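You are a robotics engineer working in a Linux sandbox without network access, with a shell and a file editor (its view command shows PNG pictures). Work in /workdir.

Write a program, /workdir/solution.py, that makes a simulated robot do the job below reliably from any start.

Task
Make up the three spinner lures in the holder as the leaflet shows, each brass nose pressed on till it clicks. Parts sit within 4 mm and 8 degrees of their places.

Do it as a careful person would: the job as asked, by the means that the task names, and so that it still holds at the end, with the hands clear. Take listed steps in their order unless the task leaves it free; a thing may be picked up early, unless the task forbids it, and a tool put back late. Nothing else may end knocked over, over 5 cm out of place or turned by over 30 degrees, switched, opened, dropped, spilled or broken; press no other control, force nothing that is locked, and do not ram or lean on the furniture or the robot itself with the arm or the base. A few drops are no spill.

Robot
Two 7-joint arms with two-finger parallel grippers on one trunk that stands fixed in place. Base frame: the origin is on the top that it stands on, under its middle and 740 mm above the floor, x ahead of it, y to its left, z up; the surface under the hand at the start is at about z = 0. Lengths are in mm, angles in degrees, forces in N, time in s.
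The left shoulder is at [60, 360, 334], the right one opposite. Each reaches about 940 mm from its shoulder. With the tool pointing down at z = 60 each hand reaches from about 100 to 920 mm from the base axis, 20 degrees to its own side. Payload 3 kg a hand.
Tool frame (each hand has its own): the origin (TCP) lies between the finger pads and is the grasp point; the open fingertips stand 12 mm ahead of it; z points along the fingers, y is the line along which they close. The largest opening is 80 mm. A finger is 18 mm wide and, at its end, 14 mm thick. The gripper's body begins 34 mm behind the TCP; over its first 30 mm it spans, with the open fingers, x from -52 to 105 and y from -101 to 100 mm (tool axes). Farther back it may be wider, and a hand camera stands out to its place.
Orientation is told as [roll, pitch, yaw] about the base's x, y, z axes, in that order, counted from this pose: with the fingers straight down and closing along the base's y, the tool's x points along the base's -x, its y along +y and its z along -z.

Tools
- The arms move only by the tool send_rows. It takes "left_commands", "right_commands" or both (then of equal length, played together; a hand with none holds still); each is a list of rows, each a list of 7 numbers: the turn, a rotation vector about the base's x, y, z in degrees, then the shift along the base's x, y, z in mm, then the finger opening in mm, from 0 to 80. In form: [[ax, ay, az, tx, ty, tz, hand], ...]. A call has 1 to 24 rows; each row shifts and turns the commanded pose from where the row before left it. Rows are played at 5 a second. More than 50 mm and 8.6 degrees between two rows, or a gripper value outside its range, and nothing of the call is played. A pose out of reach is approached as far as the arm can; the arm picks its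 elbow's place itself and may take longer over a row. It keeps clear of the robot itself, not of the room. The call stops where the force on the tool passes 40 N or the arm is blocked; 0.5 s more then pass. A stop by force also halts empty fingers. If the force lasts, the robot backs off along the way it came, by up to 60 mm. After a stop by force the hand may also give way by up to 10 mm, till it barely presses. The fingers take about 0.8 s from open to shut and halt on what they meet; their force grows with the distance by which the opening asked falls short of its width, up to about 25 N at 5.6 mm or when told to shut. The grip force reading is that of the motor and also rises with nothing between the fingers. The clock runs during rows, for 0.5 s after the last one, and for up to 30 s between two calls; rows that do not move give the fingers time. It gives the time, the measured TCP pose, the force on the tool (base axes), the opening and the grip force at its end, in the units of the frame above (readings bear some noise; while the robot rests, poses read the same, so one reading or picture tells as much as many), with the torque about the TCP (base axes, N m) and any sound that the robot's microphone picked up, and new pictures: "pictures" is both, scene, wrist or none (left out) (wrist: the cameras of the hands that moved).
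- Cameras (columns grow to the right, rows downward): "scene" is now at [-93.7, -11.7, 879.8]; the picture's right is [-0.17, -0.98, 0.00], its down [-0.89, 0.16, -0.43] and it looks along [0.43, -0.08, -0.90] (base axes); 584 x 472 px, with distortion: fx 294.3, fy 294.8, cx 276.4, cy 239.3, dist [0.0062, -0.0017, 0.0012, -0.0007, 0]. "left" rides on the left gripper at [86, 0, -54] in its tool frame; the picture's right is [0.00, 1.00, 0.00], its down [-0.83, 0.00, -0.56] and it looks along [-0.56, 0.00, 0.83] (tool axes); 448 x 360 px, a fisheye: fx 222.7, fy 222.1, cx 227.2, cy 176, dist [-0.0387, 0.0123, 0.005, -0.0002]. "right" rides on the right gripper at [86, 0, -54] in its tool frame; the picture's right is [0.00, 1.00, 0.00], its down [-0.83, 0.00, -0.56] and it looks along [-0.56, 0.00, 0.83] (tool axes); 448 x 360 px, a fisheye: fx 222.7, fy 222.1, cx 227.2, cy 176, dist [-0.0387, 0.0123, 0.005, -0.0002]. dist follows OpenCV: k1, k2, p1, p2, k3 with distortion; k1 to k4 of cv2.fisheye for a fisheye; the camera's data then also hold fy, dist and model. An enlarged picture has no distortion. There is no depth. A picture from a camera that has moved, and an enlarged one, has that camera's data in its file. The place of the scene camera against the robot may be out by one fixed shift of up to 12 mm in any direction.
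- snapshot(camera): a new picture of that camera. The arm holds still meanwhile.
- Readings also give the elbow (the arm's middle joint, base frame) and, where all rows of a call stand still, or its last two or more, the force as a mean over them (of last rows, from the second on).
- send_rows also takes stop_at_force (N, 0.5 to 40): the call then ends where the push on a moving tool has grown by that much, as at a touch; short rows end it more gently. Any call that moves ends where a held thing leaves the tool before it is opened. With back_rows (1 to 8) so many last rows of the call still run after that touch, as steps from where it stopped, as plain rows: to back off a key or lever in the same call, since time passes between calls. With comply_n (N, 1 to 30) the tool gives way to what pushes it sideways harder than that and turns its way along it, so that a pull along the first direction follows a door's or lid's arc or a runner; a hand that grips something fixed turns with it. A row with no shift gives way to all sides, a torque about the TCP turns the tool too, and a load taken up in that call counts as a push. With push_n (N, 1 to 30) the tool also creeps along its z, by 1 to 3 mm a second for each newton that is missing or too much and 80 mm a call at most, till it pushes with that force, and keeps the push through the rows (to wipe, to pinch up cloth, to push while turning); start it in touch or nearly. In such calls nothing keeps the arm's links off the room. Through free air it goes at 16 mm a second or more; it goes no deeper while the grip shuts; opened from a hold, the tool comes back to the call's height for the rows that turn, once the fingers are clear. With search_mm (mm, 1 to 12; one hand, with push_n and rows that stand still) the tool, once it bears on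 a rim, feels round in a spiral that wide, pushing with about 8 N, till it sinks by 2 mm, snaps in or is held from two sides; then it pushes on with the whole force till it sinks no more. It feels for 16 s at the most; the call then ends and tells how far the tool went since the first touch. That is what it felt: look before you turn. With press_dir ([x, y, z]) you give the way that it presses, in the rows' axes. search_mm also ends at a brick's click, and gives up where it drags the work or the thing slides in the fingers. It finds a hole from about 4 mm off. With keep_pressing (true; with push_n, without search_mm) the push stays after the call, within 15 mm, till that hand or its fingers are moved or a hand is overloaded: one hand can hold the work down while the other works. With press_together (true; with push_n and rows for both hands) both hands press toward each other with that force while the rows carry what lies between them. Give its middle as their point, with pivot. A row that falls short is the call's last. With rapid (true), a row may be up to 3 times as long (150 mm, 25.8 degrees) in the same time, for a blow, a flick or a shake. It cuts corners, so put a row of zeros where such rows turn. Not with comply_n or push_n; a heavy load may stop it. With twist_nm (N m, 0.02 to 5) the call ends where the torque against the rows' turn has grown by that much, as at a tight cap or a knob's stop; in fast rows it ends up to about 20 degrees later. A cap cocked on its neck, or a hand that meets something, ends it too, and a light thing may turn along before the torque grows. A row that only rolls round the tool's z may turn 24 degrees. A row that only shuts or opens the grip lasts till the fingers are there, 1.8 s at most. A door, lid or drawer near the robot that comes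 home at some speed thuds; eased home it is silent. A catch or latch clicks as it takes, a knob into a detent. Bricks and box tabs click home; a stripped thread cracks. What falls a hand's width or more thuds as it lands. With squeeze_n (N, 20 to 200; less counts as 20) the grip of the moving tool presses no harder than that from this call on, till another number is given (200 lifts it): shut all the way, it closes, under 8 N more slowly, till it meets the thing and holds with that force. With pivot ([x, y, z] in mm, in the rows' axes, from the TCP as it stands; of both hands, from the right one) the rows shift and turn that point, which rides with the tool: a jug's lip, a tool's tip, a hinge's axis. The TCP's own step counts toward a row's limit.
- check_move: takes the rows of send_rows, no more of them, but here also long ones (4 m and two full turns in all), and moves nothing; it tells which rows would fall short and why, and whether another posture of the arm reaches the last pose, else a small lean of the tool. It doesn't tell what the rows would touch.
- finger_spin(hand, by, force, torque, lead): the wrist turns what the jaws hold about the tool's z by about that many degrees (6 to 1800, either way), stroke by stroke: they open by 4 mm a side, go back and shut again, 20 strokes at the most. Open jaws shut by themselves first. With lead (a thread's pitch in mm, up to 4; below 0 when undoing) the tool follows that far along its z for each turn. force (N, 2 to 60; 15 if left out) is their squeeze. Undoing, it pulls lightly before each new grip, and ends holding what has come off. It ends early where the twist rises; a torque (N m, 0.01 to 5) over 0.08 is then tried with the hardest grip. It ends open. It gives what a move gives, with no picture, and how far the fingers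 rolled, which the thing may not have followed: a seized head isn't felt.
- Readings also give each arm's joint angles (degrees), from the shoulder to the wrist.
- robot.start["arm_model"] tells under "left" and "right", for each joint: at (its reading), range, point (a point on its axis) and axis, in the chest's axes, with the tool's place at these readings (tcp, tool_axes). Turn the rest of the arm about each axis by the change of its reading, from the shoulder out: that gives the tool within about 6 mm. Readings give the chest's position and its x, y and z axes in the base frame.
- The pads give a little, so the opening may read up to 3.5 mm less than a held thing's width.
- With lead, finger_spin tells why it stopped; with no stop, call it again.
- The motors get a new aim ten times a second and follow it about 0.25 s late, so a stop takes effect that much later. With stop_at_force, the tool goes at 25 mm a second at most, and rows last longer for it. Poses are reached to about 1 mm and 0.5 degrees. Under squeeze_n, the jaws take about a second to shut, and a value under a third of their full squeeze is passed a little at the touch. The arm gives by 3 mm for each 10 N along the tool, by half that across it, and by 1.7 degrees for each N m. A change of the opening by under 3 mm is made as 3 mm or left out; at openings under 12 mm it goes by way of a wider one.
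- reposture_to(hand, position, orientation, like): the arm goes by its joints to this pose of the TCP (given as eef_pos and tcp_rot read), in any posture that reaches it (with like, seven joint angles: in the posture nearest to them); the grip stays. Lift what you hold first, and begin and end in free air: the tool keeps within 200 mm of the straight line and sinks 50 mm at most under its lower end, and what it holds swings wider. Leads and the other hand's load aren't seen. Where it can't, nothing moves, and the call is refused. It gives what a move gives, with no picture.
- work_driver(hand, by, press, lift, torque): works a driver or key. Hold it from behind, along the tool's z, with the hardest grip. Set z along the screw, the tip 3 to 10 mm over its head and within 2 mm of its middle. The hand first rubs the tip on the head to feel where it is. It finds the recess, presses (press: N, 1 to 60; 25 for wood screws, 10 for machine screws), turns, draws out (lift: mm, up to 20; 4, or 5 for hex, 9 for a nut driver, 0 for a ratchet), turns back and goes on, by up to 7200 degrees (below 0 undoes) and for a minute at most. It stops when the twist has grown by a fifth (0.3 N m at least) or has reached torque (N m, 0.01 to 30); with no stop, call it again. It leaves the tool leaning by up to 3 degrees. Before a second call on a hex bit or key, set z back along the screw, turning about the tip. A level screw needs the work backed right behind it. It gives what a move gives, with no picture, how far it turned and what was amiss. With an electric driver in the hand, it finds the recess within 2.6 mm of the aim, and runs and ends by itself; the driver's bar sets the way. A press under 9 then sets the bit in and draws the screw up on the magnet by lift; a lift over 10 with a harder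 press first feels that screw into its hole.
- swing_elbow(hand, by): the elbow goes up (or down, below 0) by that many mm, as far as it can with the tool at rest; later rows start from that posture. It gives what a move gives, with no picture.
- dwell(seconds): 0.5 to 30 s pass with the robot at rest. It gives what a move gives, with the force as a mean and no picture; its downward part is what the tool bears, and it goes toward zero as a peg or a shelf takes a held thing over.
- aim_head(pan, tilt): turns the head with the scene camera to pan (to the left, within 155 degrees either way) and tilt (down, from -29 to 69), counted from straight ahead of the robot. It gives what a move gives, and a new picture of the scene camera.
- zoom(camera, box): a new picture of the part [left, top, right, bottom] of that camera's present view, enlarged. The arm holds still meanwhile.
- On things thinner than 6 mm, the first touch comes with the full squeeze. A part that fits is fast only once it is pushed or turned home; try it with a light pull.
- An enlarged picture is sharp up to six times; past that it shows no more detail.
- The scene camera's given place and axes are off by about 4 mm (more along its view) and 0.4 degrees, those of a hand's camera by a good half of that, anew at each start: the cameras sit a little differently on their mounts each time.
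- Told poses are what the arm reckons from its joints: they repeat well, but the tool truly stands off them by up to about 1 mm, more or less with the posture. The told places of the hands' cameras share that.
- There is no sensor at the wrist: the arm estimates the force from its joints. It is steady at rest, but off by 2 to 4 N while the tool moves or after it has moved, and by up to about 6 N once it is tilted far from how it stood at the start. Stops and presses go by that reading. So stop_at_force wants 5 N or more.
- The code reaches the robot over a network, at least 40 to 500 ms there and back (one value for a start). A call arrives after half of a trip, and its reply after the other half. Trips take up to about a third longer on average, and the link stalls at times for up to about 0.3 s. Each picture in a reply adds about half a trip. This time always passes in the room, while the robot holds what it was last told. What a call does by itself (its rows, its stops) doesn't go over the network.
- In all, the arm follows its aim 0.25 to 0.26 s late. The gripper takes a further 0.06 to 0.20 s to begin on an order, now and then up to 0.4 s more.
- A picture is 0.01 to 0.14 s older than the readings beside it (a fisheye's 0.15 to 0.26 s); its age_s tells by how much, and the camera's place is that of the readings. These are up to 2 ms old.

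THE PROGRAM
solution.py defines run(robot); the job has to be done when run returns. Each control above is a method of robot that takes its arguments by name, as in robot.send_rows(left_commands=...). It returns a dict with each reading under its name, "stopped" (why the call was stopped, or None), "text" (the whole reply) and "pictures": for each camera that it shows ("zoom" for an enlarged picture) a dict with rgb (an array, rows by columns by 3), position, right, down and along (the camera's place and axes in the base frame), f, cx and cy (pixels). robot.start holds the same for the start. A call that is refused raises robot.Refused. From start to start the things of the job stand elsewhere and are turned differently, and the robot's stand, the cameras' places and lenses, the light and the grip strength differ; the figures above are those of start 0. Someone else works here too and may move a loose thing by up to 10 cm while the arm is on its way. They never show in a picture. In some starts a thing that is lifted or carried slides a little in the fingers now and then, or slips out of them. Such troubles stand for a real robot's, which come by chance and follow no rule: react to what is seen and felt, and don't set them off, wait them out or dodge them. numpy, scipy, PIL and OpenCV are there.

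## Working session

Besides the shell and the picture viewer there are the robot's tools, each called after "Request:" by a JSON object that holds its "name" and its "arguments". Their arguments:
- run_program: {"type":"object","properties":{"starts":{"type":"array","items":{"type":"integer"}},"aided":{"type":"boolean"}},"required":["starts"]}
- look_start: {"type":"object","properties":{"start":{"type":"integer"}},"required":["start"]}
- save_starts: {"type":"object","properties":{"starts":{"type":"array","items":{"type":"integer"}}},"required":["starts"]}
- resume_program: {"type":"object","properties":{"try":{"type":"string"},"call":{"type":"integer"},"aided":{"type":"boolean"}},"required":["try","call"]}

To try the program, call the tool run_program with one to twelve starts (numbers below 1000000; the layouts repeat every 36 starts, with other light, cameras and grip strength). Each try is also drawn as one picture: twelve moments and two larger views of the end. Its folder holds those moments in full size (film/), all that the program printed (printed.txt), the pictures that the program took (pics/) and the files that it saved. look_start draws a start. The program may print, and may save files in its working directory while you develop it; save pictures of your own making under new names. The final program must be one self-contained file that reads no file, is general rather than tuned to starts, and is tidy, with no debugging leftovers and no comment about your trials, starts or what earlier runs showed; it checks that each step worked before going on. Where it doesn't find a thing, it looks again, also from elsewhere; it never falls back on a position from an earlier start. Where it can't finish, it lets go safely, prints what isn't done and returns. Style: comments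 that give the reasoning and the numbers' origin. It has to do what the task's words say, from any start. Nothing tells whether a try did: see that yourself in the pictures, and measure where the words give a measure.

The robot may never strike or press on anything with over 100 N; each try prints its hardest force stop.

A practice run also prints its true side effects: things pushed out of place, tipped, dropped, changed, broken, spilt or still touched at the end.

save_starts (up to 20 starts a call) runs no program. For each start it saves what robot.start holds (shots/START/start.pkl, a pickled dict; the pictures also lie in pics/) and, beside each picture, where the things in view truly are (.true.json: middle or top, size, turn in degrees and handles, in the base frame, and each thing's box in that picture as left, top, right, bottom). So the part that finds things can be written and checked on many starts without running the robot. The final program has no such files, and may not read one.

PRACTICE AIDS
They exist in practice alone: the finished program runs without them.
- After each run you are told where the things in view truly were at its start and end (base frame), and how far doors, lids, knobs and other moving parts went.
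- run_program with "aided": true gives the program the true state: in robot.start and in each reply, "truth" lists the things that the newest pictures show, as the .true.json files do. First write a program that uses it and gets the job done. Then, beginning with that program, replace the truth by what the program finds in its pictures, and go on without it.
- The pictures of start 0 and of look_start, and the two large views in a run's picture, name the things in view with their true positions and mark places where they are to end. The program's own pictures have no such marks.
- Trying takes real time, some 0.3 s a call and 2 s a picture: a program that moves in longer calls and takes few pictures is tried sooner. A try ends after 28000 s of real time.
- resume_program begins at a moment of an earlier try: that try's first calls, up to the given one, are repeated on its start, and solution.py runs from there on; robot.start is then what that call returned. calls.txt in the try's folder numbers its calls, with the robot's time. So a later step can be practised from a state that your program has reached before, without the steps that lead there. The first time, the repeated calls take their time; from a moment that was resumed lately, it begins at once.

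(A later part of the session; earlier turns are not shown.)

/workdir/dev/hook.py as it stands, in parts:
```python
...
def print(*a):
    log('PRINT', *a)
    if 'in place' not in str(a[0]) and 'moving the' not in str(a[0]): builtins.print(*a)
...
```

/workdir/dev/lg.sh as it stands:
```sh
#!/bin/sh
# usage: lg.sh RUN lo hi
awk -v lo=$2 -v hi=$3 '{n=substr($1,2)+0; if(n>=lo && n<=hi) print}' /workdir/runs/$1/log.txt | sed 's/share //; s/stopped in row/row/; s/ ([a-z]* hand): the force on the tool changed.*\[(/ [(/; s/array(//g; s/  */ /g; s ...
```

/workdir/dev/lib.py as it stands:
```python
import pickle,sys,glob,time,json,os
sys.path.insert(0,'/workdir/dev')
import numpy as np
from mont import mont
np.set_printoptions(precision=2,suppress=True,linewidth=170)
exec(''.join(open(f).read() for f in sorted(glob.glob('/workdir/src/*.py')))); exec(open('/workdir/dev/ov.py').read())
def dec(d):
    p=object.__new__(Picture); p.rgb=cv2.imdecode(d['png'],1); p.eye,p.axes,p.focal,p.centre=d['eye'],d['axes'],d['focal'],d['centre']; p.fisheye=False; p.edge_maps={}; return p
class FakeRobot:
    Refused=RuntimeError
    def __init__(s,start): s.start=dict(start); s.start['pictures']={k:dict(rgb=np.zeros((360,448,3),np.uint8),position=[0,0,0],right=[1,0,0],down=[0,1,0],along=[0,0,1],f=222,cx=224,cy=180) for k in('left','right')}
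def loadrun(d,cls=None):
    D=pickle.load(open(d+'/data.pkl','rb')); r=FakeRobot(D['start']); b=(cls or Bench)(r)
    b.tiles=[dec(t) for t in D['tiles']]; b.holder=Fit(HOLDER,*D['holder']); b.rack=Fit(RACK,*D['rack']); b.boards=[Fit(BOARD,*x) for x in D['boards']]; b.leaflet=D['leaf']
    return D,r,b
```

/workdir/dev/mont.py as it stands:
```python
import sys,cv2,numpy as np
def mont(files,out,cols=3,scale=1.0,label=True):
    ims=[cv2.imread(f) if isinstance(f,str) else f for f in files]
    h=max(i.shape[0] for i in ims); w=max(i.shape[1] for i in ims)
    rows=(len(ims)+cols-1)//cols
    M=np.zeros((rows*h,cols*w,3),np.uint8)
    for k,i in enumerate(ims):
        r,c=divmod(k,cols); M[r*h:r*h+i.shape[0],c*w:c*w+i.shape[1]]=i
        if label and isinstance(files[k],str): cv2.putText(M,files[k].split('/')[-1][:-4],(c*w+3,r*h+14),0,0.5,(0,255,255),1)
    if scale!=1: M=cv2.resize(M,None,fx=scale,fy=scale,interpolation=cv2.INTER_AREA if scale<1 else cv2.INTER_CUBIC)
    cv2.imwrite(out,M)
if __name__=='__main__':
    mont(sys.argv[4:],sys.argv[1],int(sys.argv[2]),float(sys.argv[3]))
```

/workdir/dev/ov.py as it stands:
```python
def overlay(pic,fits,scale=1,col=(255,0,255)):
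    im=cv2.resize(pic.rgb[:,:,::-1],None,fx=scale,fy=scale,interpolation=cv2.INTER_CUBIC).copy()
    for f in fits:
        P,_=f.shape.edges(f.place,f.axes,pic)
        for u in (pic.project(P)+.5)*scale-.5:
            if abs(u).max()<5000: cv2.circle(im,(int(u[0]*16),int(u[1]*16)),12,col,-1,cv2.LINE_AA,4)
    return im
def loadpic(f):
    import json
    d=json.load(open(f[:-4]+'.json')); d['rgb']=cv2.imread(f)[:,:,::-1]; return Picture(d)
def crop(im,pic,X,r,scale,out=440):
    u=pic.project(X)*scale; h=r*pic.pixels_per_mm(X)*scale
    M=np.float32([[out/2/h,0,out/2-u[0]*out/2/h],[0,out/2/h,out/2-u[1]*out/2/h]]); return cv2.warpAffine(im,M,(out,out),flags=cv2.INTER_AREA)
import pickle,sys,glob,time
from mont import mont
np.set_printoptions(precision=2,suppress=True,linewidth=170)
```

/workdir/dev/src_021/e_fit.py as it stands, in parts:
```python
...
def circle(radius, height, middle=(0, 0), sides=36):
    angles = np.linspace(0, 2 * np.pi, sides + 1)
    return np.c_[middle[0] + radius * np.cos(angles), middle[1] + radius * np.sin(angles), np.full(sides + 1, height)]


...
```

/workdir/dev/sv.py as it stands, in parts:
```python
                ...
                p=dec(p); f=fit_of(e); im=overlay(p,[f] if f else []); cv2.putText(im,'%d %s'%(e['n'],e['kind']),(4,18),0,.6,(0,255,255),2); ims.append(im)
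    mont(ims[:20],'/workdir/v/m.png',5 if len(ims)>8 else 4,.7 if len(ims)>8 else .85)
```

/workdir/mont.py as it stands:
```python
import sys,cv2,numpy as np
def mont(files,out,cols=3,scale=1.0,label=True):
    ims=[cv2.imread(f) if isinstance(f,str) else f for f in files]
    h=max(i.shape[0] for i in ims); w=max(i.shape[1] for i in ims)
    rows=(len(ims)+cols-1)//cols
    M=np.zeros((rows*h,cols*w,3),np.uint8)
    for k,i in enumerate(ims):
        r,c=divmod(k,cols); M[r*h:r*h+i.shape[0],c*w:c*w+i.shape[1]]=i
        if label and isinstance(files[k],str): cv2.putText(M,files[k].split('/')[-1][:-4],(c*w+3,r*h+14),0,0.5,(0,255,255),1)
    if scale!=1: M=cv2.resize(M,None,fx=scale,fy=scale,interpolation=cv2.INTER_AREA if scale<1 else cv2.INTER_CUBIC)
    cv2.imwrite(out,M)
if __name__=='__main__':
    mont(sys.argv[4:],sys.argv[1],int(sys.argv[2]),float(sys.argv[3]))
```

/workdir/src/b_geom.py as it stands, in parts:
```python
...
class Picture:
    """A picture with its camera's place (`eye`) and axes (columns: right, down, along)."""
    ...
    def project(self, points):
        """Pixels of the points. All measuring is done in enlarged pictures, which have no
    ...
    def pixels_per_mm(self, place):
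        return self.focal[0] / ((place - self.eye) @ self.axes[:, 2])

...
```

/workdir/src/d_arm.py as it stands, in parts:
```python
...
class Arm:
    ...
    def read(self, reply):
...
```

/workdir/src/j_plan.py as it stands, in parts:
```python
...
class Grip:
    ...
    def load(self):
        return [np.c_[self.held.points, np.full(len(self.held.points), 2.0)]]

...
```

```bash
cd /workdir; grep -n -E "PRINT|travel:|drag|SURVEY|SWEEP|heard" runs/022_start194/log.txt | sed 's/  */ /g' | cut -c1-250 | grep -v "in place" | grep -v "no room" | head -40; echo; grep -n -E "PRINT|travel:|drag|SURVEY|SWEEP|heard" runs/022_start199/log.txt | sed 's/  */ /g' | cut -c1-250 | grep -v "in place" | grep -v "no room" | head -40
```

```text
26:[153 252s] SWEEP 0
27:[153 252s] PRINT moving the yellow small bead away from the holder
29:[162 283s] drag yellow small bead share 0.81 at [ 327.57 -247.72 0. ] tilt 0.0 yaw -0 | ('small yellow bead', array([-0.43, 0.28, -0.5 ]), 180) by [-60.1 -60.1 0. ] left cost 26 room 4.8 yaw -135 tilt 0 at [ 324.17 -251.25 23. ] q [ 66. 42. 0. 99.
33:[173 309s] dragged to [ 265.5 -309.06 5.5 ]
35:[178 315s] PRINT the small bead is no longer where it was
36:[179 318s] SWEEP 1
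38:[195 343s] PRINT moving the yellow small bead away from the holder
40:[200 360s] drag yellow small bead share 0.75 at [ 324.79 -250.4 3.71] tilt 50.1 yaw -119 | ('small yellow bead', array([-0.68, 0.18, 1.24]), 127) by [-42.5 -73.61 0. ] left cost 17 room 10.2 yaw -45 tilt 0 at [ 317.25 -259.07 26.49] q [67. 42. 0. 
44:[208 382s] dragged to [ 278.37 -325.65 7.24]
46:[213 387s] PRINT the small bead is no longer where it was
47:[214 389s] SWEEP 1
52:[253 460s] PRINT moving the yellow small bead away from the holder
128:[496 827s] drag gold propeller share 0.85 at [ 125.98 -197.67 0. ] tilt 0.0 yaw 6 | ('gold propeller', array([-1.02, 0.33, 0. ]), 0) by [14.24 53.13 0. ] left cost 11 room 15.0 yaw -120 tilt 0 at [ 126.12 -197.65 22. ] q [ 83. 29. -0. 124. 0. 27.
132:[505 849s] dragged to [ 137.96 -144.42 5. ]
135:[510 855s] PRINT the propeller is no longer where it was
159:[579 959s] SWEEP 1
165:[601 992s] travel: no clear way for the right arm [ 64. -6. 6. 163. 7. 54. 4.] [ 74. 3. 0. 169. -13. 43. -3.]
166:[601 992s] PRINT no arm finds a way there
171:[621 1027s] PRINT the fingers closed to 12.5 mm in taking the propeller
226:[804 1296s] PRINT the fingers closed to 0.2 mm in taking the nose

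26:[164 290s] SWEEP 0
27:[164 290s] PRINT moving the brass nose away from the holder
29:[174 322s] drag brass nose share 0.80 at [ 306.29 -254.5 6.35] tilt 90.0 yaw -97 | ('brass nose', array([-1.38, -0.12, -0.65]), 88) by [-60.1 -60.1 0. ] left cost 7 room 15.0 yaw -135 tilt 0 at [ 313.3 -255.31 24.7 ] q [ 67. 41. 0. 99. -0. 39. -67
33:[182 345s] dragged to [ 254.82 -317.65 6.35]
34:[182 345s] travel: the left arm refuses the way [ 51. 52. 29. 87. -31. 49. -44.] [ 70. 52. -0. 80. 17. 55. -121.]
35:[182 345s] travel: the left arm refuses the way [ 51. 52. 29. 87. -31. 49. -44.] [70. 52. 0. 80. 17. 55. 59.]
36:[182 345s] travel: the left arm refuses the way [ 51. 52. 29. 87. -31. 49. -44.] [ 72. 43. -0. 102. 59. 26. 79.]
37:[182 345s] travel: the left arm refuses the way [ 51. 52. 29. 87. -31. 49. -44.] [62. 52. -0. 87. 58. 57. 52.]
39:[193 367s] PRINT the nose is no longer where it was
40:[194 370s] SWEEP 1
46:[237 450s] PRINT moving the brass nose away from the holder
52:[263 505s] SWEEP 0
176:[649 1140s] SWEEP 0
177:[649 1140s] SURVEY
178:[661 1150s] SWEEP 15
190:[787 1404s] travel: no clear way for the left arm [ 74. -13. 2. 153. 12. 58. 22.] [120. 4. -0. 134. -21. 54. -46.]
191:[789 1409s] travel: no clear way for the right arm [-61. -10. 1. 125. 0. 65. -0.] [131. -14. 0. 154. -19. 54. -36.]
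192:[790 1411s] travel: no clear way for the left arm [ 31. -42. 1. 135. 0. 87. -0.] [117. 39. -0. 87. -11. 93. -14.]
193:[791 1413s] travel: no clear way for the right arm [-61. -10. 1. 125. 0. 65. -0.] [142. 8. -0. 136. -25. 71. -22.]
194:[792 1415s] travel: no clear way for the left arm [ 31. -42. 1. 135. 0. 87. -0.] [131. 21. -0. 117. -30. 73. -32.]
195:[793 1417s] travel: no clear way for the right arm [-61. -10. 1. 125. 0. 65. -0.] [148. -14. 8. 165. -45. 55. -35.]
202:[837 1501s] PRINT the yellow small bead is nowhere to be seen
203:[838 1509s] SWEEP 0
204:[838 1509s] SURVEY
205:[849 1514s] SWEEP 15
214:[951 1719s] travel: no clear way for the right arm [ 73. 14. 0. 149. 52. 38. 26.] [120. -5. -0. 144. -6. 60. -11.]
215:[957 1736s] travel: no clear way for the left arm [ 31. -42. 0. 135. 0. 87. -0.] [117. 39. -0. 87. -11. 93. -14.]
216:[957 1736s] travel: no clear way for the left arm [ 31. -42. 0. 135. 0. 87. -0.] [120. 4. -0. 134. -21. 54. -46.]
217:[957 1736s] travel: no clear way for the left arm [ 31. -42. 0. 135. 0. 87. -0.] [135. -2. 0. 151. -59. 49. -42.]
218:[958 1740s] travel: no clear way for the right arm [-61. -10. 1. 125. 0. 65. -0.] [124. 19. -0. 118. -7. 82. -8.]
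219:[959 1742s] travel: no clear way for the left arm [ 31. -42. 1. 135. 0. 87. -0.] [131. 21. -0. 117. -30. 73. -32.]
224:[1001 1823s] PRINT the yellow small bead is nowhere to be seen
245:[1059 1932s] heard: snap
279:[1138 2068s] heard: snap
286:[1148 2084s] PRINT The yellow lure is done.
287:[1148 2084s] PRINT The green lure is done.
288:[1148 2084s] PRINT The blue lure is not done: the yellow small bead is nowhere to be seen.
```

```bash
cd /workdir; dev/lg.sh 022_start199 20 270 200 | cut -c1-200; echo; dev/lg.sh 022_start199 640 850 170 | grep -v travel
```

```text
[37 55s] calibrated right 6 [1.18 -0.95 3.01 -0.15 -0.25 -0.39] [346.2 -218.26 0 ] 2s
[56 87s] calibrated left 6 [-1.43 0.02 0.57 -0 0.01 0.03] [345.54 -219.51 0 ] 2s
[56 87s] head [-1.54 2.69 -0.04 -0.11 -0.07 -0.01] 1 rack [466.94 -150.93 -0 ] boards [[199.81, -40.9 , -0 ]), [485.25, -390.6 , -0 ])]
[56 87s] lures [(np.int64(0), [303.1, -177.1, 24 ])), (np.int64(1), [345.54, -219.51, 24 ])), (np.int64(2), [387.99, -261.91, 24 ]))]
[62 97s] up 0.83
[62 97s] inspect left nw [224 385.] green body 0.83 at [431.26 -113.89 4 ] tilt 0 yaw 0 | ('green lure body', [-0.74, 0.11, 0 ]), 0) 1s
[67 103s] up 0.85
[67 103s] inspect left nw [223 437.] blue body 0.85 at [467.1 -151.23 4 ] tilt 0 yaw 0 | ('blue lure body', [-0.9 , -0.23, 0 ]), 0) 1s
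[72 109s] up 0.88
[72 109s] inspect left nw [222 489.] yellow body 0.88 at [503.36 -189.13 4 ] tilt 0 yaw 0 | ('yellow lure body', [-0.64, -0.13, 0 ]), 0) 1s
[79 119s] inspect left nw [302 112.] gold propeller 0.81 at [294.3 133.81 0 ] tilt 0 yaw 72 | ('gold propeller', [-0.7 , -0.19, 0 ]), 0) 5s
[85 131s] inspect left nw [18 294.] orange big bead 0.95 at [221.88 -195.02 0 ] tilt 0 yaw -1 | ('big orange bead', [-1.12, -0.02, 0 ]), 0) 5s
[91 143s] inspect left nw [204 313.] gold propeller 0.84 at [367.56 -75.83 0 ] tilt 0 yaw 78 | ('gold propeller', [-1.44, 0.17, 0 ]), 0) 5s
[97 154s] inspect left nw [6 374.] red big bead 0.90 at [269.52 -259.91 0 ] tilt 0 yaw -1 | ('big red bead', [-0.48, -0.91, 0 ]), 0) 6s
[102 164s] inspect left nw [42 401.] brass nose 0.82 at [306.46 -254.74 6.35] tilt 90 yaw -96 | ('brass nose', [-1.18, -0.07, -0.65]), 88) 6s
[107 175s] inspect left nw [161 484.] brass nose 0.83 at [464.58 -225.82 6.35] tilt 90 yaw -64 | ('brass nose', [-0.47, -0.73, -0.65]), 90) 6s
[113 187s] inspect left nw [293 530.] brass nose 0.86 at [581.25 -159.29 6.35] tilt 90 yaw -171 | ('brass nose', [-0.6 , -0.54, -0.65]), 90) 6s
[123 207s] inspect right nw [45 620.] white small bead 0.94 at [465.49 -401.47 12 ] tilt 0 yaw -0 | ('small white bead', [0.49, 1.53, -0.5 ]), 0) 5s
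[128 216s] inspect right nw [72 743.] pink big bead 0.95 at [576.28 -473.44 0 ] tilt 0 yaw -1 | ('big pink bead', [0.28, 1.56, 0 ]), 0) 6s
[137 234s] inspect left nw [278 323.] black small bead 0.87 at [430.33 -31.3 0 ] tilt 0 yaw 1 | ('small black bead', [-0.67, 0.7 , -0.5 ]), 0) 6s
[147 254s] inspect right nw [231 627.] silver propeller 0.68 at [622.51 -282.49 0 ] tilt 0 yaw 168 | ('silver propeller', [0.51, 1.51, 0 ]), 0) 6s
[153 267s] inspect right nw [12 536.] None 7s
[158 278s] inspect right nw [105 516.] None 5s
[164 290s] inspect right nw [62 526.] None 6s
[164 290s] head [1.32 4.6 1.74 0.04 -0.27 0.12] 12 rack [468.34 -151.16 -0 ] boards [[201 , -40.98, -0 ]), [486.32, -390.6 , -0 ])]
[164 290s] SWEEP 0
[164 290s] PRINT moving the brass nose away from the holder
[174 322s] inspect left nw [43 405.] brass nose 0.80 at [306.29 -254.5 6.35] tilt 90 yaw -97 | ('brass nose', [-1.38, -0.12, -0.65]), 88) 2s
[174 322s] drag brass nose 0.80 at [306.29 -254.5 6.35] tilt 90 yaw -97 | ('brass nose', [-1.38, -0.12, -0.65]), 88) by [-60.1 -60.1 0 ] left cost 7 room 15 yaw -135 tilt 0 at [313.3 -255.31 24.7 ] q 
[178 333s] stopped: row 10 [('left', [313.6, -255.6, 25.2], [1.0, -1.7, 1.6])]
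[179 334s] loaded aim [313.6 -255.6 24 ] at [313.6 -255.9 25.2] F [0.6 -2.4 3.6] gap 0.0
[181 342s] loaded aim [253.5 -315.7 24 ] at [252.7 -316.2 24.1] F [0.1 0.3 1 ] gap 0.0
[182 345s] dragged to [254.82 -317.65 6.35]
[182 345s] travel: the left arm refuses the way [51 52 29 87 -31 49 -44.] [70 52 -0 80 17 55 -121.]
[182 345s] travel: the left arm refuses the way [51 52 29 87 -31 49 -44.] [70 52 0 80 17 55 59.]
[182 345s] travel: the left arm refuses the way [51 52 29 87 -31 49 -44.] [72 43 -0 102 59 26 79.]
[182 345s] travel: the left arm refuses the way [51 52 29 87 -31 49 -44.] [62 52 -0 87 58 57 52.]
[193 367s] inspect right nw [-44 405.] None 4s
[193 367s] PRINT the nose is no longer where it was
[194 370s] SWEEP 1
[206 386s] inspect left nw [36 406.] brass nose 0.81 at [303.4 -259.36 6.34] tilt 90 yaw -107 | ('brass nose', [-0.74, -0.2 , -0.66]), 88) 6s
[211 398s] inspect left nw [108 528.] None 5s
[218 411s] inspect left nw [77 260.] None 6s
[228 432s] inspect right nw [119 502.] None 5s
[237 450s] inspect left nw [135 263.] None 5s
[237 450s] PRINT moving the brass nose away from the holder
[243 466s] inspect left nw [36 407.] brass nose 0.84 at [302.97 -259.72 6.35] tilt 90 yaw 74 | ('brass nose', [-1.14, -0.47, -0.65]), 88) 2s
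[243 466s] pick nose 18.7 left cost 53 room 4.1 yaw -16 tilt -24 at [310.17 -261.81 16.12] q [70 41 -1 105 -45 26 93.]
[252 488s] gap 12 held [10.47 0.01 5.79]
[256 496s] let go at [308 32.7 18.6] F [-0.2 -1.2 2.7] gap 12.2 tilt -0 part [300.58 25.34 12.77] tilt 114
[263 505s] inspect left nw [240 195.] brass nose 0.84 at [296.25 23.23 6.34] tilt 90 yaw -45 | ('brass nose', [-0.28, -0.25, 0.34]), 90) 2s
[263 505s] SWEEP 0
[263 505s] choose True (14.1, 'left cost 7 room 15 yaw -240 tilt -0 at [503.36 -189.13 72 ] q [51 43 0 89 -0 49 -189.]') 1s

[643 1133s] let go at [347 -218.4 86 ] F [0.6 -0.5 0.4] gap 11.8 tilt -24 part [346.47 -218.68 71.01] tilt 1
[649 1140s] upright white small bead 0.75 at [346.88 -217.79 70.67] tilt 0.3 yaw 165 | ('small white bead', [-0.11, 1.18, 0.17]), 0)
[649 1140s] PRINT green lure: white small bead in place
[649 1140s] SWEEP 0
[649 1140s] SURVEY
[661 1150s] SWEEP 15
[672 1174s] inspect left nw [147 259.] None 5s
[678 1186s] inspect left nw [119 349.] None 4s
[687 1204s] inspect right nw [104 516.] None 6s
[698 1223s] inspect left nw [66 262.] None 5s
[707 1240s] inspect right nw [59 527.] None 5s
[715 1256s] inspect right nw [93 520.] None 5s
[722 1272s] inspect right nw [62 581.] None 5s
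[731 1289s] inspect left nw [180 262.] None 5s
[740 1309s] inspect right nw [125 449.] None 7s
[774 1376s] inspect right nw [113 578.] None 6s
[782 1391s] inspect right nw [62 566.] None 6s
[802 1429s] inspect left nw [177 107.] None 5s
[807 1439s] inspect left nw [154 79.] None 5s
[817 1459s] inspect right nw [137 700.] None 6s
[824 1473s] inspect right nw [72 701.] None 6s
[832 1490s] inspect right nw [123 706.] None 6s
[837 1501s] inspect right nw [98 712.] None 6s
[837 1501s] PRINT the yellow small bead is nowhere to be seen
[838 1509s] SWEEP 0
[838 1509s] SURVEY
[849 1514s] SWEEP 15
```

```bash
cd /workdir; dev/lg.sh 022_start194 490 640 220; dev/lg.sh 022_start194 785 830 220
```

```text
[496 827s] inspect left nw [-51 229.] gold propeller 0.85 at [125.98 -197.67 0 ] tilt 0 yaw 6 | ('gold propeller', [-1.02, 0.33, 0 ]), 0) 2s
[496 827s] choose False ('DRAG', 'left cost 11 room 15 yaw -120 tilt 0 at [126.12 -197.65 22 ] q [83 29 -0 124 0 27 -37.]') 2s
[496 827s] drag gold propeller 0.85 at [125.98 -197.67 0 ] tilt 0 yaw 6 | ('gold propeller', [-1.02, 0.33, 0 ]), 0) by [14.24 53.13 0 ] left cost 11 room 15 yaw -120 tilt 0 at [126.12 -197.65 22 ] q [83 29 -0 124 0 27 -3
[502 840s] stopped: row 9 [('left', [126.5, -198.0, 22.5], [0.2, -0.7, 0.5])]
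[503 841s] loaded aim [126.5 -198 21.3] at [126.5 -198.1 22.5] F [0.1 0 2.7] gap 0.0
[504 846s] loaded aim [140.74 -144.87 21.3 ] at [139.3 -145.1 21.4] F [0.5 1.5 -0.4] gap 0.0
[505 849s] dragged to [137.96 -144.42 5 ]
[505 849s] choose True (22.8, 'left cost 10 room 15 yaw 6 tilt -0 at [137.96 -144.42 13.5 ] q [82 24 -0 134 0 21 87.]') 0s
[510 855s] inspect left nw [-5 200.] None 1s
[510 855s] PRINT the propeller is no longer where it was
[511 857s] choose True (22.8, 'left cost 43 room 7.1 yaw -167 tilt -12 at [128.54 92.93 15.11] q [83 4 0 169 65 13 -148.]') 0s
[518 868s] inspect left nw [157 25.] gold propeller 0.78 at [128.2 93.48 0 ] tilt 0 yaw 12 | ('gold propeller', [-0.8 , 0.48, 0 ]), 0) 2s
[518 868s] choose True (22.8, 'left cost 41 room 7.8 yaw -168 tilt -12 at [128.2 93.48 15.11] q [83 3 0 170 64 13 -148.]') 0s
[518 868s] pick propeller 22.8 left cost 41 room 7.8 yaw -168 tilt -12 at [128.2 93.48 15.11] q [83 3 0 170 64 13 -148.]
[526 884s] gap 10.6 held [2.65 -0.02 14.88]
[533 891s] up 0.75
[533 891s] entry [-0.07 -0.83 72 ] left [65 30 1 107 5 54 -162.] tilt -12
[535 892s] in hand gold propeller 0.73 at [302.56 -176.46 107.92] tilt 0.8 yaw -44 | ('gold propeller', [-0.4 , 0.48, -0.08]), 0) moved [-0 0.49 -0.02] gap 10.6 fitted
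[538 901s] let go at [304.2 -177.5 76.4] F [-0.8 -0.4 0.4] gap 10.6 tilt -12 part [303.46 -177.46 61.32] tilt 1
[544 907s] upright gold propeller 0.67 at [303.62 -177.37 60.44] tilt 0.9 yaw -44 | ('gold propeller', [-0.36, 0.56, 0.44]), 0)
[544 907s] PRINT yellow lure: gold propeller in place
[544 907s] choose True (22.8, 'right cost 12 room 15 yaw -113 tilt 12 at [569.72 -520 15.11] q [-18 27 0 129 28 26 70.]') 0s
[553 921s] inspect right nw [35 771.] silver propeller 0.74 at [570.22 -518.79 0 ] tilt 0 yaw 67 | ('silver propeller', [0.22, 2.21, 0 ]), 0) 2s
[553 921s] choose True (22.8, 'right cost 12 room 15 yaw -113 tilt 12 at [570.22 -518.79 15.11] q [-18 27 0 129 28 26 70.]') 0s
[553 921s] pick propeller 22.8 right cost 12 room 15 yaw -113 tilt 12 at [570.22 -518.79 15.11] q [-18 27 0 129 28 26 70.]
[561 936s] gap 10.6 held [-2.85 0.01 14.73]
[568 942s] up 0.85
[568 942s] entry [1.76 0.97 72 ] right [25 -7 1 164 24 29 50.] tilt 12
[570 944s] in hand silver propeller 0.76 at [346.73 -217.6 109 ] tilt 0.1 yaw 135 | ('silver propeller', [-0.27, 2.41, 1 ]), 0) moved [0.3 1.05 -1.48] gap 10.6 fitted
[573 953s] stopped: row 17 [('right', [346.9, -218.9, 75.0], [1.0, 0.8, 0.6])]
[573 953s] let go at [346.9 -218.9 75 ] F [1 0.8 0.6] gap 10.6 tilt 12 part [347.43 -218 61.5 ] tilt 0
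[579 959s] upright silver propeller 0.66 at [347.32 -218.14 60.97] tilt 0.6 yaw 135 | ('silver propeller', [0.28, 1.88, 0.97]), 0)
[579 959s] PRINT green lure: silver propeller in place
[579 959s] SWEEP 1
[590 974s] inspect left nw [-43 224.] gold propeller 0.76 at [126.94 -192.93 3.62] tilt 46.3 yaw -1 | ('gold propeller', [-1.07, 0.54, 0.08]), 46) 3s
[590 974s] choose False (54.6, 'right cost 34 room 13.7 yaw 89 tilt 36 at [127.93 -189.46 16.5 ] q [74 3 0 170 -13 43 -3.]') 0s
[601 992s] inspect right nw [-44 224.] gold propeller 0.86 at [127.72 -191.28 3.67] tilt 46.9 yaw -1 | ('gold propeller', [-0.33, 2.24, 0.09]), 46) 2s
[601 992s] choose False (54.6, 'right cost 35 room 11.9 yaw 89 tilt 36 at [128.67 -187.76 16.5 ] q [74 3 0 169 -13 43 -3.]') 0s
[601 992s] pick propeller 54.6 right cost 35 room 11.9 yaw 89 tilt 36 at [128.67 -187.76 16.5 ] q [74 3 0 169 -13 43 -3.]
[601 992s] travel: no clear way for the right arm [64 -6 6 163 7 54 4.] [74 3 0 169 -13 43 -3.]
[601 992s] PRINT no arm finds a way there
[602 996s] choose False (54.6, 'left cost 13 room 15 yaw -91 tilt -0 at [128.67 -187.76 13.5 ] q [84 29 -1 126 1 26 -8.]') 0s
[613 1012s] inspect left nw [-42 224.] gold propeller 0.77 at [127.13 -193.56 3.49] tilt 44.4 yaw -1 | ('gold propeller', [-0.84, -0.22, 0.07]), 46) 2s
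[613 1012s] choose False (54.6, 'left cost 13 room 14.4 yaw -91 tilt -0 at [128.16 -190.22 13.5 ] q [84 29 -1 125 1 26 -8.]') 0s
[613 1012s] pick propeller 54.6 left cost 13 room 14.4 yaw -91 tilt -0 at [128.16 -190.22 13.5 ] q [84 29 -1 125 1 26 -8.]
[621 1027s] PRINT the fingers closed to 12.5 mm in taking the propeller
[622 1029s] choose False (54.6, 'right cost 34 room 14.1 yaw 89 tilt 36 at [128.16 -190.22 16.5 ] q [74 3 0 170 -13 43 -3.]') 0s
[633 1044s] inspect right nw [-44 225.] gold propeller 0.82 at [123.95 -202.9 0 ] tilt 0 yaw 61 | ('gold propeller', [-0.05, 2.1 , 0 ]), 0) 3s
[633 1044s] choose False (22.8, 'right cost 29 room 15 yaw 61 tilt 50 at [125.59 -199.91 16.11] q [65 12 0 161 3 57 1.]') 0s
[633 1044s] pick propeller 22.8 right cost 29 room 15 yaw 61 tilt 50 at [125.59 -199.91 16.11] q [65 12 0 161 3 57 1.]
[785 1265s] upright yellow small bead 0.72 at [388.01 -261.68 70.28] tilt 0.2 yaw 0 | ('small yellow bead', [-0.99, 0.3 , -0.22]), 0)
[785 1265s] PRINT blue lure: yellow small bead in place
[785 1265s] choose False (17.7, 'right cost 74 room 4.5 yaw 57 tilt 36 at [422.33 -220.14 20.3 ] q [28 22 -0 135 -20 57 -14.]') 0s
[796 1282s] inspect right nw [137 456.] brass nose 0.78 at [412.88 -233.97 6.35] tilt 90 yaw 147 | ('brass nose', [0.13, 1.32, -0.65]), 90) 2s
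[796 1282s] choose False (17.7, 'right cost 76 room 4.1 yaw 57 tilt 36 at [421.79 -220.09 20.3 ] q [28 22 -0 135 -20 57 -14.]') 0s
[796 1282s] pick nose 17.7 right cost 76 room 4.1 yaw 57 tilt 36 at [421.79 -220.09 20.3 ] q [28 22 -0 135 -20 57 -14.]
[804 1296s] PRINT the fingers closed to 0.2 mm in taking the nose
[805 1297s] choose False (17.7, 'left cost 78 room 4.1 yaw 57 tilt 36 at [421.79 -220.09 20.3 ] q [54 44 -0 99 59 40 63.]') 0s
[815 1312s] inspect left nw [137 455.] brass nose 0.85 at [405.98 -238.47 6.35] tilt 90 yaw -33 | ('brass nose', [-0.7 , 0.79, 0.35]), 89) 3s
[815 1312s] choose True None 1s
[815 1312s] choose True None 1s
[815 1312s] PRINT no room to take the brass nose
[816 1318s] choose True None 1s
[816 1318s] PRINT no room to take the brass nose
[817 1322s] choose True None 1s
[817 1322s] PRINT no room to take the brass nose
[818 1324s] choose True None 1s
[818 1324s] PRINT no room to take the brass nose
[818 1324s] choose True None 1s
[818 1324s] PRINT no room to take the brass nose
[818 1324s] choose True None 1s
[818 1324s] PRINT no room to take the brass nose
[818 1324s] choose True None 2s
[818 1324s] PRINT no room to take the brass nose
[818 1324s] choose True None 1s
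[818 1324s] PRINT no room to take the brass nose
[818 1324s] choose True None 1s
[818 1324s] PRINT no room to take the brass nose
[818 1324s] choose True None 1s
[818 1324s] PRINT no room to take the brass nose
[818 1324s] choose True None 1s
[818 1324s] PRINT no room to take the brass nose
[818 1324s] choose True None 1s
[818 1324s] PRINT no room to take the brass nose
[818 1324s] choose True None 1s
[818 1324s] PRINT no room to take the brass nose
[818 1324s] choose True None 1s
[818 1324s] PRINT no room to take the brass nose
[818 1324s] choose True None 1s
[818 1324s] PRINT no room to take the brass nose
[818 1324s] choose True None 1s
[818 1324s] PRINT no room to take the brass nose
[818 1324s] choose True None 1s
[818 1324s] PRINT no room to take the brass nose
[818 1324s] choose True None 1s
[818 1324s] PRINT no room to take the brass nose
[818 1324s] choose True None 1s
[818 1324s] PRINT no room to take the brass nose
[818 1324s] choose True None 1s
[818 1324s] PRINT no room to take the brass nose
[818 1324s] choose True None 1s
[818 1324s] PRINT no room to take the brass nose
[818 1324s] choose True None 1s
[818 1324s] PRINT no room to take the brass nose
[818 1324s] choose True None 1s
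[818 1324s] PRINT no room to take the brass nose
[818 1324s] choose True None 1s
[818 1324s] PRINT no room to take the brass nose
[818 1324s] choose True None 1s
[818 1324s] PRINT no room to take the brass nose
[818 1324s] choose True None 1s
[818 1324s] PRINT no room to take the brass nose
[818 1324s] choose True None 2s
[818 1324s] PRINT no room to take the brass nose
[818 1324s] choose True None 1s
[818 1324s] PRINT no room to take the brass nose
[821 1359s] PRINT The yellow lure is not done: no room to take the brass nose.
[821 1359s] PRINT The green lure is not done: no room to take the brass nose.
[821 1359s] PRINT The blue lure is not done: no room to take the brass nose.
[821 1359s] cpu 268 MB 312
```

```bash
cd /workdir; cat dev/sim.py; ls shots | tr '\n' ' '; ls shots/19 shots/19/pics
```

```text
# kinematic stand-in for the robot: checks the planning on the shown layouts and on random ones
exec(open('/workdir/dev/lib.py').read())
import copy, builtins, traceback
W={**pickle.load(open('/workdir/dev/world0.pkl','rb')),**pickle.load(open('/workdir/dev/world1.pkl','rb'))}
DIRS=sorted(W,key=lambda s:s[-3:]); SH={s.name:s for s in SEAT}
try: LITE=pickle.load(open('/workdir/dev/lite.pkl','rb'))
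except FileNotFoundError:
    LITE={}
    for d in DIRS:
        D=pickle.load(open('/workdir/'+d+'/data.pkl','rb')); LITE[d]=dict(start={k:v for k,v in D['start'].items() if k!='pictures'},leaf=D['leaf'])
    pickle.dump(LITE,open('/workdir/dev/lite.pkl','wb'))
VERB=int(os.environ.get('V',0))
def say(*a):
    if VERB: builtins.print('[%d]'%R.calls,*a,flush=True)
def print(*a):
    say('PRINT',*a)
    if 'in place' not in str(a[0]) and 'is done' not in str(a[0]): R.notes.append(str(a[0]))
def tinted(f,c): return replace(f,mismatch={k:0. if k==c else 1. for k in PALETTE[f.shape]},share=.9,length=50)
class Sim(FakeRobot):
    def __init__(s,d,seed):
        super().__init__(LITE[d]['start']); s.d=d; s.calls=s.pics=s.picks=0; s.notes=[]; s.held=None; s.rng=np.random.default_rng(seed); s.seed=seed
        s.k={a:Kinematics(s.start,a) for a in('left','right')}; s.q={a:np.array(s.start[a+'_joint angles'],float) for a in s.k}; s.gap={a:80. for a in s.k}; s.on=[]; s.heard=None; s.worst=0
    def populate(s,job):
        b=job.bench; w=W[s.d]; b.leaflet=LITE[s.d]['leaf']
        b.holder,b.rack,*b.boards=[Fit(sh,*x) for sh,x in zip((HOLDER,RACK,BOARD,BOARD),w['big'])]; s.job=job
        parts=[Fit(SH[n],p,a) for n,p,a,m,_ in w['parts'] if s.seed==0 or n=='body']; s.parts=parts
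        for sh in SEAT:
            while sum(p.shape is sh for p in parts)<3: parts.append(s.scatter(sh))
            for p,c in zip([p for p in parts if p.shape is sh],s.rng.permutation(PALETTE[sh])): p.__dict__.update(tinted(p,c).__dict__)
    def scatter(s,sh,near=None,spread=100):
        b=s.job.bench
        while True:
            X=b.spot(s.rng.uniform(-65,310),s.rng.uniform(20,790)) if near is None else at_height(near+s.rng.uniform(-spread,spread,3),0)
            lying=sh is NOSE or s.rng.random()<(.04 if near is None else .5)
            f=Fit(sh,X,turn(s.rng.uniform(0,360)*UP)@turn([0,90*lying,0] if sh is not PROPELLER else [90*lying,0,0])); f=replace(f,place=f.place-f.points[:,2].min()*UP)
            things=b.obstacles()+[t for p in s.parts+s.on for t in footprints(p)]
            for bd in b.boards:
                if beside(b.outline(bd),f.points).max()<-2: f=replace(f,place=f.place+12*UP); things.remove(b.outline(bd))
            if min(beside(t,f.points).min()-(30 if t[-1]>120 else 0) for t in things)>(4 if near is None else 1) and level_distance(X,b.spot(-212,297))>155: return f
    def reply(s):
        s.calls+=1; out={'stopped':None,'heard':s.heard}; s.heard=None
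        for a,k in s.k.items():
            p,A,_,_=k.forward(s.q[a][None]); out.update({a+'_eef_pos':p[0],a+'_tcp_rot':Rotation.from_matrix(A[0]@FINGERS_DOWN).as_euler('xyz',degrees=True),a+'_joint angles':s.q[a],a+'_contact_force':np.zeros(3),a+'_finger_gap':s.gap[a]})
        if s.calls>2500: raise SystemExit
        return out
    def check(s,a,qs,what):
        if s.job.bench.holder is None or not s.job.scout.lures: return
        p,A,_,_=s.k[a].forward(qs); things=s.job.bench.obstacles()+[t for f in s.parts+s.on if what=='travel' or level_distance(f.middle,p[-1])>45 and level_distance(f.middle,p[0])>45 for t in footprints(f)]
        c=clearance(things,*hand_balls(p,A,s.gap[a])).min()
        if c<-1.5: s.notes.append('HIT %s %.0f at call %d'%(what,c,s.calls)); say(s.notes[-1])
    def reposture_to(s,hand,position,orientation,like):
        s.check(hand,np.linspace(s.q[hand],like,5),'travel'); s.q[hand]=np.array(like); s.slip(hand); return s.reply()
    def slip(s,a):
        if s.held and s.rng.random()<SLIP:
            p=s.k[a].forward(s.q[a][None])[0][0]
            if s.held.shape is not BODY: f=s.scatter(s.held.shape,p,60); s.parts.append(tinted(f,s.held.colour)); s.held=None; s.gap[a]=0; s.notes.append('slip')
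    def send_rows(s,stop_at_force=None,**kw):
        (key,rows),=kw.items(); a=key[:-9]; rows=np.array(rows); k=s.k[a]; (p,),(A,),_,_=k.forward(s.q[a][None]); q0=s.q[a]
        if np.abs(rows[:,:6]).max()>0:
            for r in rows: p=p+r[3:6]; A=turn(r[:3])@A
            q,_=k.refine(p[None],A[None],q0[None]); s.q[a]=q[0]; s.check(a,np.linspace(q0,q[0],4),'rows')
            if s.held and s.held.shape is NOSE and abs(s.held.carried(p,A).place[2]-82)<1.5: s.heard='snap'
        o=rows[-1,6]
        if o==0 and s.gap[a]>0 and not s.held:
            f=min(s.parts,key=lambda f:level_distance(f.middle,p),default=None); s.gap[a]=0
            if f and s.want and f.shape is s.want.held.shape and np.linalg.norm(f.seen_from(p,A).middle-s.want.held.middle)<4: s.parts.remove(f); s.held=replace(s.want.held,mismatch=f.mismatch); s.gap[a]=s.want.width-.4; s.picks+=1
        elif o>0:
            s.gap[a]=o
            if s.held:
                f=s.held.carried(p,A); s.held=None; l=[l for l in s.job.scout.lures if level_distance(l.hole,f.place)<3]
                if l: s.on.append(replace(f,place=at_height(l[0].hole,SEAT[f.shape])))
                else:
                    s.parts.append(landed(f,s.job.bench.ground(f.middle)))
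        return s.reply()
def look(s,place,reach): R.calls+=1; R.pics+=1; return None
Arm.look=look
def set_up(s):
    R.populate(R.job); b=s.bench
    for a in s.arms: R.q[a.side]=a.home.copy(); R.gap[a.side]=30.; a.read(R.reply()); a.aim,a.aim_axes,a.opening=a.place,a.axes,30.; a.mount=np.array([86,0,-54.]),np.eye(3)
    s.unsure=[block(b.rack.place,yaw_of(b.rack.axes[:,0]),104,0,96,20)]
    s.lures=[Lure(k,b.holder.place+b.holder.axes@[(k-1)*60,0,24]) for k in range(3)]; R.calls+=60
Scout.set_up=set_up; Scout.correct_head=lambda s:None; Bench.photograph=lambda s:None; Bench.map=lambda s:None; Bench.uncorrected=lambda s,p:p
Bench.blobs=lambda s,p,st:[(.5,at_height(f.middle,8)) for f in R.parts if not(f.shape is BODY and f.tilt<20)]
def recognise(pictures,place,shapes,obstacles,reach=14):
    c=[f for f in R.parts if f.shape in shapes and level_distance(f.middle,place)<reach]; return replace(min(c,key=lambda f:level_distance(f.middle,place))) if c else None
def find_standing(guesses,pictures,hidden,reach,heights=(0,),sway=1):
    c=[f for f in R.parts+R.on if f.shape is guesses[0].shape and level_distance(f.place,guesses[0].place)<reach]; return replace(c[0]) if c else None
def find_hole(place,pictures): return Fit(HOLE,place,np.eye(3))
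Job.look_in_hand=lambda s:(look(0,0,0),s.grip.held.carried(s.arm.place,s.arm.axes))[1]
def pdesc(p): return '%s cost %.0f room %.1f yaw %.0f tilt %.0f nw %s q %s' % (p.arm.side, p.cost, p.room, yaw_of(p.axes[:, 1]) - 90, np.degrees(np.arctan2(p.axes[2, 0], -p.axes[2, 2])), nw(p.place), np.round(p.posture))
def nw(p): return np.round([p@R.job.bench.inward,p@R.job.bench.along]).astype(int)
_pick=Job.pick
def pick(s,part,grip):
    R.want=grip; say('pick',part.shape.name,'tilt %.0f'%part.tilt,nw(part.middle),'open %.0f'%grip.opening,pdesc(grip.pose))
    if grip.pose.cost>60: R.notes.append('dear %s %s %.0f r%.1f'%(part.shape.name,nw(part.middle),grip.pose.cost,grip.pose.room))
    _pick(s,part,grip)
Job.pick=pick
_drag=Job.drag
def drag(s,part,d):
    R.want=None; say('drag',part.shape.name,nw(part.middle),'by',nw(d.shift),pdesc(d.pose)); R.notes.append('drag %s %s %.0f r%.1f'%(part.shape.name,nw(part.middle),d.pose.cost,d.pose.room))
    s.scout.go([d.pose]); d.pose.shun(); s.arm.set_fingers(0); s.arm.move(d.pose.place,d.pose.axes); s.arm.move(d.pose.place+d.shift); s.arm.move(s.arm.aim+40*UP)
    f=min(R.parts,key=lambda f:level_distance(f.middle,part.middle)); f.place=f.place+d.shift; f.place[2]+=s.bench.ground(f.middle)-f.points[:,2].min(); s.scout.parts.remove(part); s.scout.parts.append(replace(f))
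Job.drag=drag
_go=Scout.go
def go(s,poses,load=()):
    p=_go(s,poses,load)
    if load: say('  to',pdesc(p))
    return p
Scout.go=go
SLIP=float(os.environ.get('SLIP',0))
def one(i,seed):
    global R
    R=Sim(DIRS[i],seed); t=time.process_time(); job=R.job=Job(R)
    try: job.do(); job.attempt(job.scout.park)
    except SystemExit: R.notes.append('CAP')
    except Exception: traceback.print_exc()
    from collections import Counter
    builtins.print(i,seed,'OK ' if len(R.on)==15 else 'FAIL','calls',R.calls,'pics',R.pics,'picks',R.picks,'cpu %.0f'%(time.process_time()-t),'MB %.0f'%(__import__('resource').getrusage(0).ru_maxrss/1e3),'|','; '.join('%s%s'%(k,' x%d'%v if v>1 else '') for k,v in Counter(R.notes).items()),flush=True)
    return job
if __name__=='__main__':
    for a in sys.argv[1:]:
        i,seed=a.split(':')
        for i in (range(*map(int,i.split('-'))) if '-' in i else [int(i)]): one(i,int(seed))
0 1 10 11 12 13 14 15 16 17 18 19 2 3 4 5 6 7 8 9 shots/19:
pics
start.pkl

shots/19/pics:
000_left.json
000_left.png
000_left.true.json
000_right.json
000_right.png
000_right.true.json
000_scene.json
000_scene.png
000_scene.true.json
```

View /workdir/runs/022_start199/film.png

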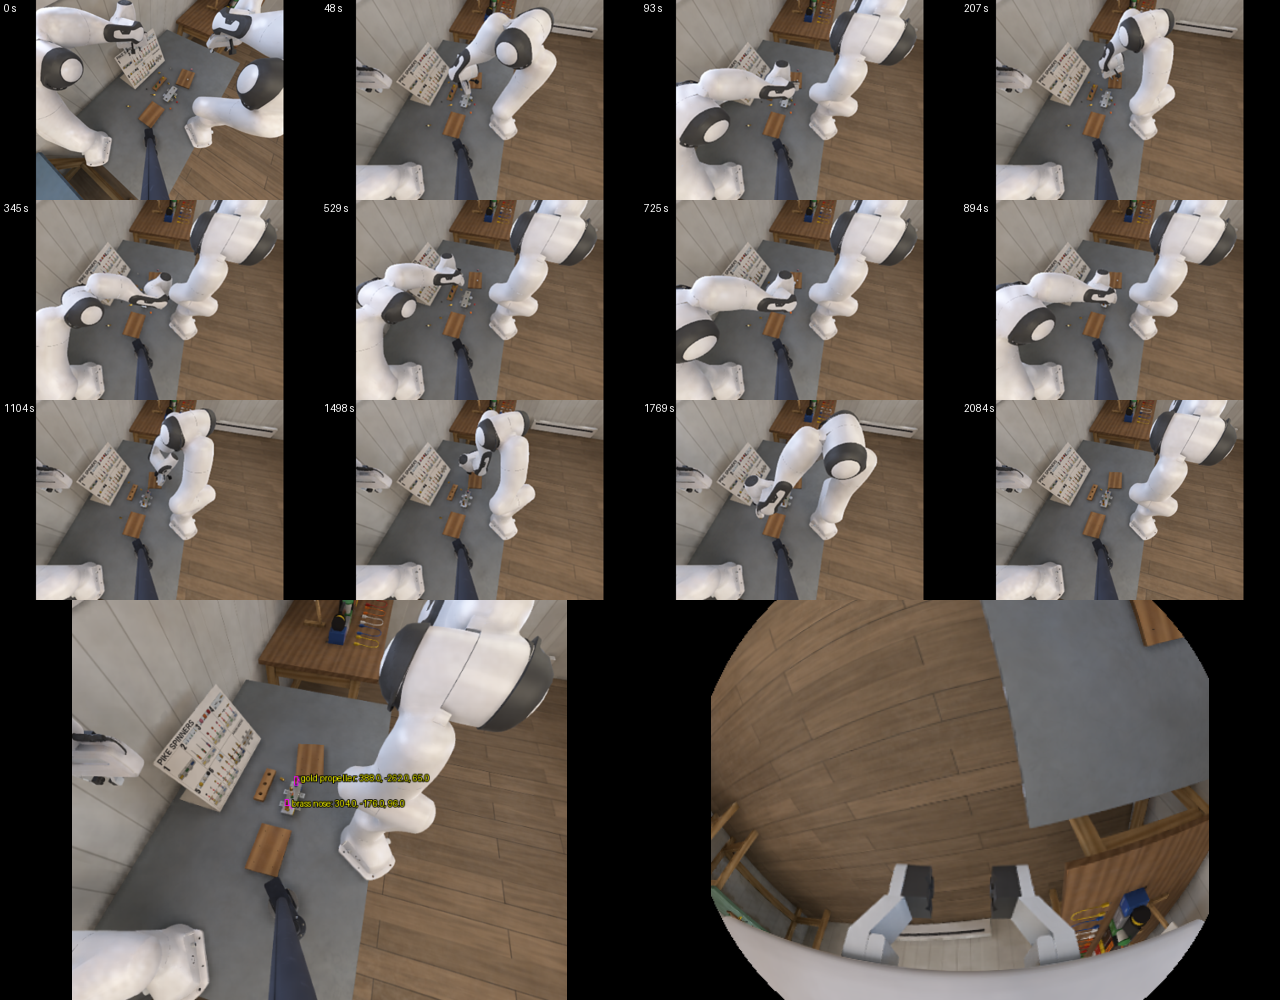

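```bash
cd /workdir; python -c "
import json,pickle
for c in ('scene','left','right'):
    T=json.load(open('shots/19/pics/000_%s.true.json'%c)); T=T if isinstance(T,list) else T.get('things',T)
    print(c,[(t['name'],t['centre']) for t in T])
S=pickle.load(open('runs/022_start199/save.pkl','rb'))
for e in S:
    for t in e['truth'] or []:
        if 'yellow' in t['name'] and 'bead' in t['name']: print(e['n'],t)
"; ls runs/022_start199/pics | wc -l; ls runs/022_start199/pics | head -20
```

```text
scene [('yellow lure body', [504.0, -189.0, 49.0]), ('big red bead', [270.0, -259.0, 7.0]), ('gold propeller', [369.0, -76.0, 5.0]), ('small black bead', [431.0, -32.0, 6.0]), ('green lure body', [432.0, -114.0, 49.0]), ('big orange bead', [223.0, -195.0, 7.0]), ('silver propeller', [622.0, -284.0, 5.0]), ('small white bead', [465.0, -403.0, 18.0]), ('blue lure body', [468.0, -151.0, 49.0]), ('big pink bead', [576.0, -475.0, 7.0]), ('gold propeller', [295.0, 134.0, 5.0]), ('brass nose', [584.0, -172.0, 7.0]), ('brass nose', [321.0, -256.0, 7.0]), ('brass nose', [453.0, -231.0, 7.0]), ('bead board', [486.0, -391.0, 9.0]), ('leaflet', [655.0, -28.0, 133.0])]
left [('yellow lure body', [504.0, -189.0, 49.0]), ('big red bead', [270.0, -259.0, 7.0]), ('gold propeller', [369.0, -76.0, 5.0]), ('small black bead', [431.0, -32.0, 6.0]), ('green lure body', [432.0, -114.0, 49.0]), ('big orange bead', [223.0, -195.0, 7.0]), ('silver propeller', [622.0, -284.0, 5.0]), ('small white bead', [465.0, -403.0, 18.0]), ('blue lure body', [468.0, -151.0, 49.0]), ('big pink bead', [576.0, -475.0, 7.0]), ('gold propeller', [295.0, 134.0, 5.0]), ('brass nose', [584.0, -172.0, 7.0]), ('brass nose', [321.0, -256.0, 7.0]), ('brass nose', [453.0, -231.0, 7.0]), ('bead board', [486.0, -391.0, 9.0]), ('leaflet',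 [655.0, -28.0, 133.0])]
right [('yellow lure body', [504.0, -189.0, 49.0]), ('big red bead', [270.0, -259.0, 7.0]), ('gold propeller', [369.0, -76.0, 5.0]), ('small black bead', [431.0, -32.0, 6.0]), ('green lure body', [432.0, -114.0, 49.0]), ('big orange bead', [223.0, -195.0, 7.0]), ('silver propeller', [622.0, -284.0, 5.0]), ('small white bead', [465.0, -403.0, 18.0]), ('blue lure body', [468.0, -151.0, 49.0]), ('big pink bead', [576.0, -475.0, 7.0]), ('gold propeller', [295.0, 134.0, 5.0]), ('brass nose', [584.0, -172.0, 7.0]), ('brass nose', [321.0, -256.0, 7.0]), ('brass nose', [453.0, -231.0, 7.0]), ('bead board', [486.0, -391.0, 9.0]), ('leaflet', [655.0, -28.0, 133.0])]
386 {'name': 'small yellow bead', 'centre': [59.0, -8.0, 6.0], 'size': [13.0, 13.0, 11.0], 'yaw': -30.0, 'tilt': 0, 'foot_top_z': [0.0, 11.0]}
601 {'name': 'small yellow bead', 'centre': [59.0, -8.0, 6.0], 'size': [13.0, 13.0, 11.0], 'yaw': -30.0, 'tilt': 0, 'foot_top_z': [0.0, 11.0]}
1125 {'name': 'small yellow bead', 'centre': [59.0, -8.0, 6.0], 'size': [13.0, 13.0, 11.0], 'yaw': -30.0, 'tilt': 0, 'foot_top_z': [0.0, 11.0]}
556
000_left.json
000_left.png
000_right.json
000_right.png
000_scene.json
000_scene.png
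011_scene.json
011_scene.png
012_zoom.json
012_zoom.png
013_zoom.json
013_zoom.png
014_zoom.json
014_zoom.png
015_zoom.json
015_zoom.png
016_zoom.json
016_zoom.png
017_zoom.json
017_zoom.png
```

```bash
cd /workdir; cat > dev/near.py <<'E'
# show the program's pictures that contain a place
exec(open('/workdir/dev/lib.py').read())
run=sys.argv[1]; X=np.array(eval(sys.argv[2]),float); R=float(sys.argv[3]); out=[]
for j in sorted(glob.glob(run+'/pics/*_zoom.json')):
    d=json.load(open(j))
    d=d.get('camera',d) if isinstance(d.get('camera'),dict) else d
    d['rgb']=np.zeros((4,4,3),np.uint8); p=Picture(d)
    if (X-p.eye)@p.axes[:,2]<20: continue
    u=p.project(X); im=None
    if (u>20).all() and (u<430).all():
        out.append((p.pixels_per_mm(X),j,u))
out.sort(key=lambda o:-o[0]); ims=[]
for s,j,u in out[:12]:
    im=cv2.imread(j[:-4]+'png')[...,::-1]; k=200/(R*s); M=np.float32([[k,0,200-k*u[0]],[0,k,200-k*u[1]]]); im=cv2.warpAffine(np.ascontiguousarray(im),M,(400,400),flags=cv2.INTER_CUBIC)
    cv2.putText(im,'%s %.1f'%(os.path.basename(j)[:4],s),(4,18),0,.6,(0,255,255),2); cv2.circle(im,(200,200),3,(255,0,255),1); ims.append(im)
mont(ims,'/workdir/v/m.png',4,.85); print(len(out))
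E
rm -f v/m.png; head -c 600 runs/022_start199/pics/012_zoom.json; python dev/near.py runs/022_start199 "(59,-8,6)" 120
```

```text
{"position": [-98.9, -35.3, 882.5], "right": [-0.5003, -0.8659, 0.0], "down": [-0.7648, 0.4419, -0.4688], "along": [0.4059, -0.2345, -0.8833], "f": 1115.9, "cx": 367.3, "cy": -226.4, "age_s": 0.02}15
```

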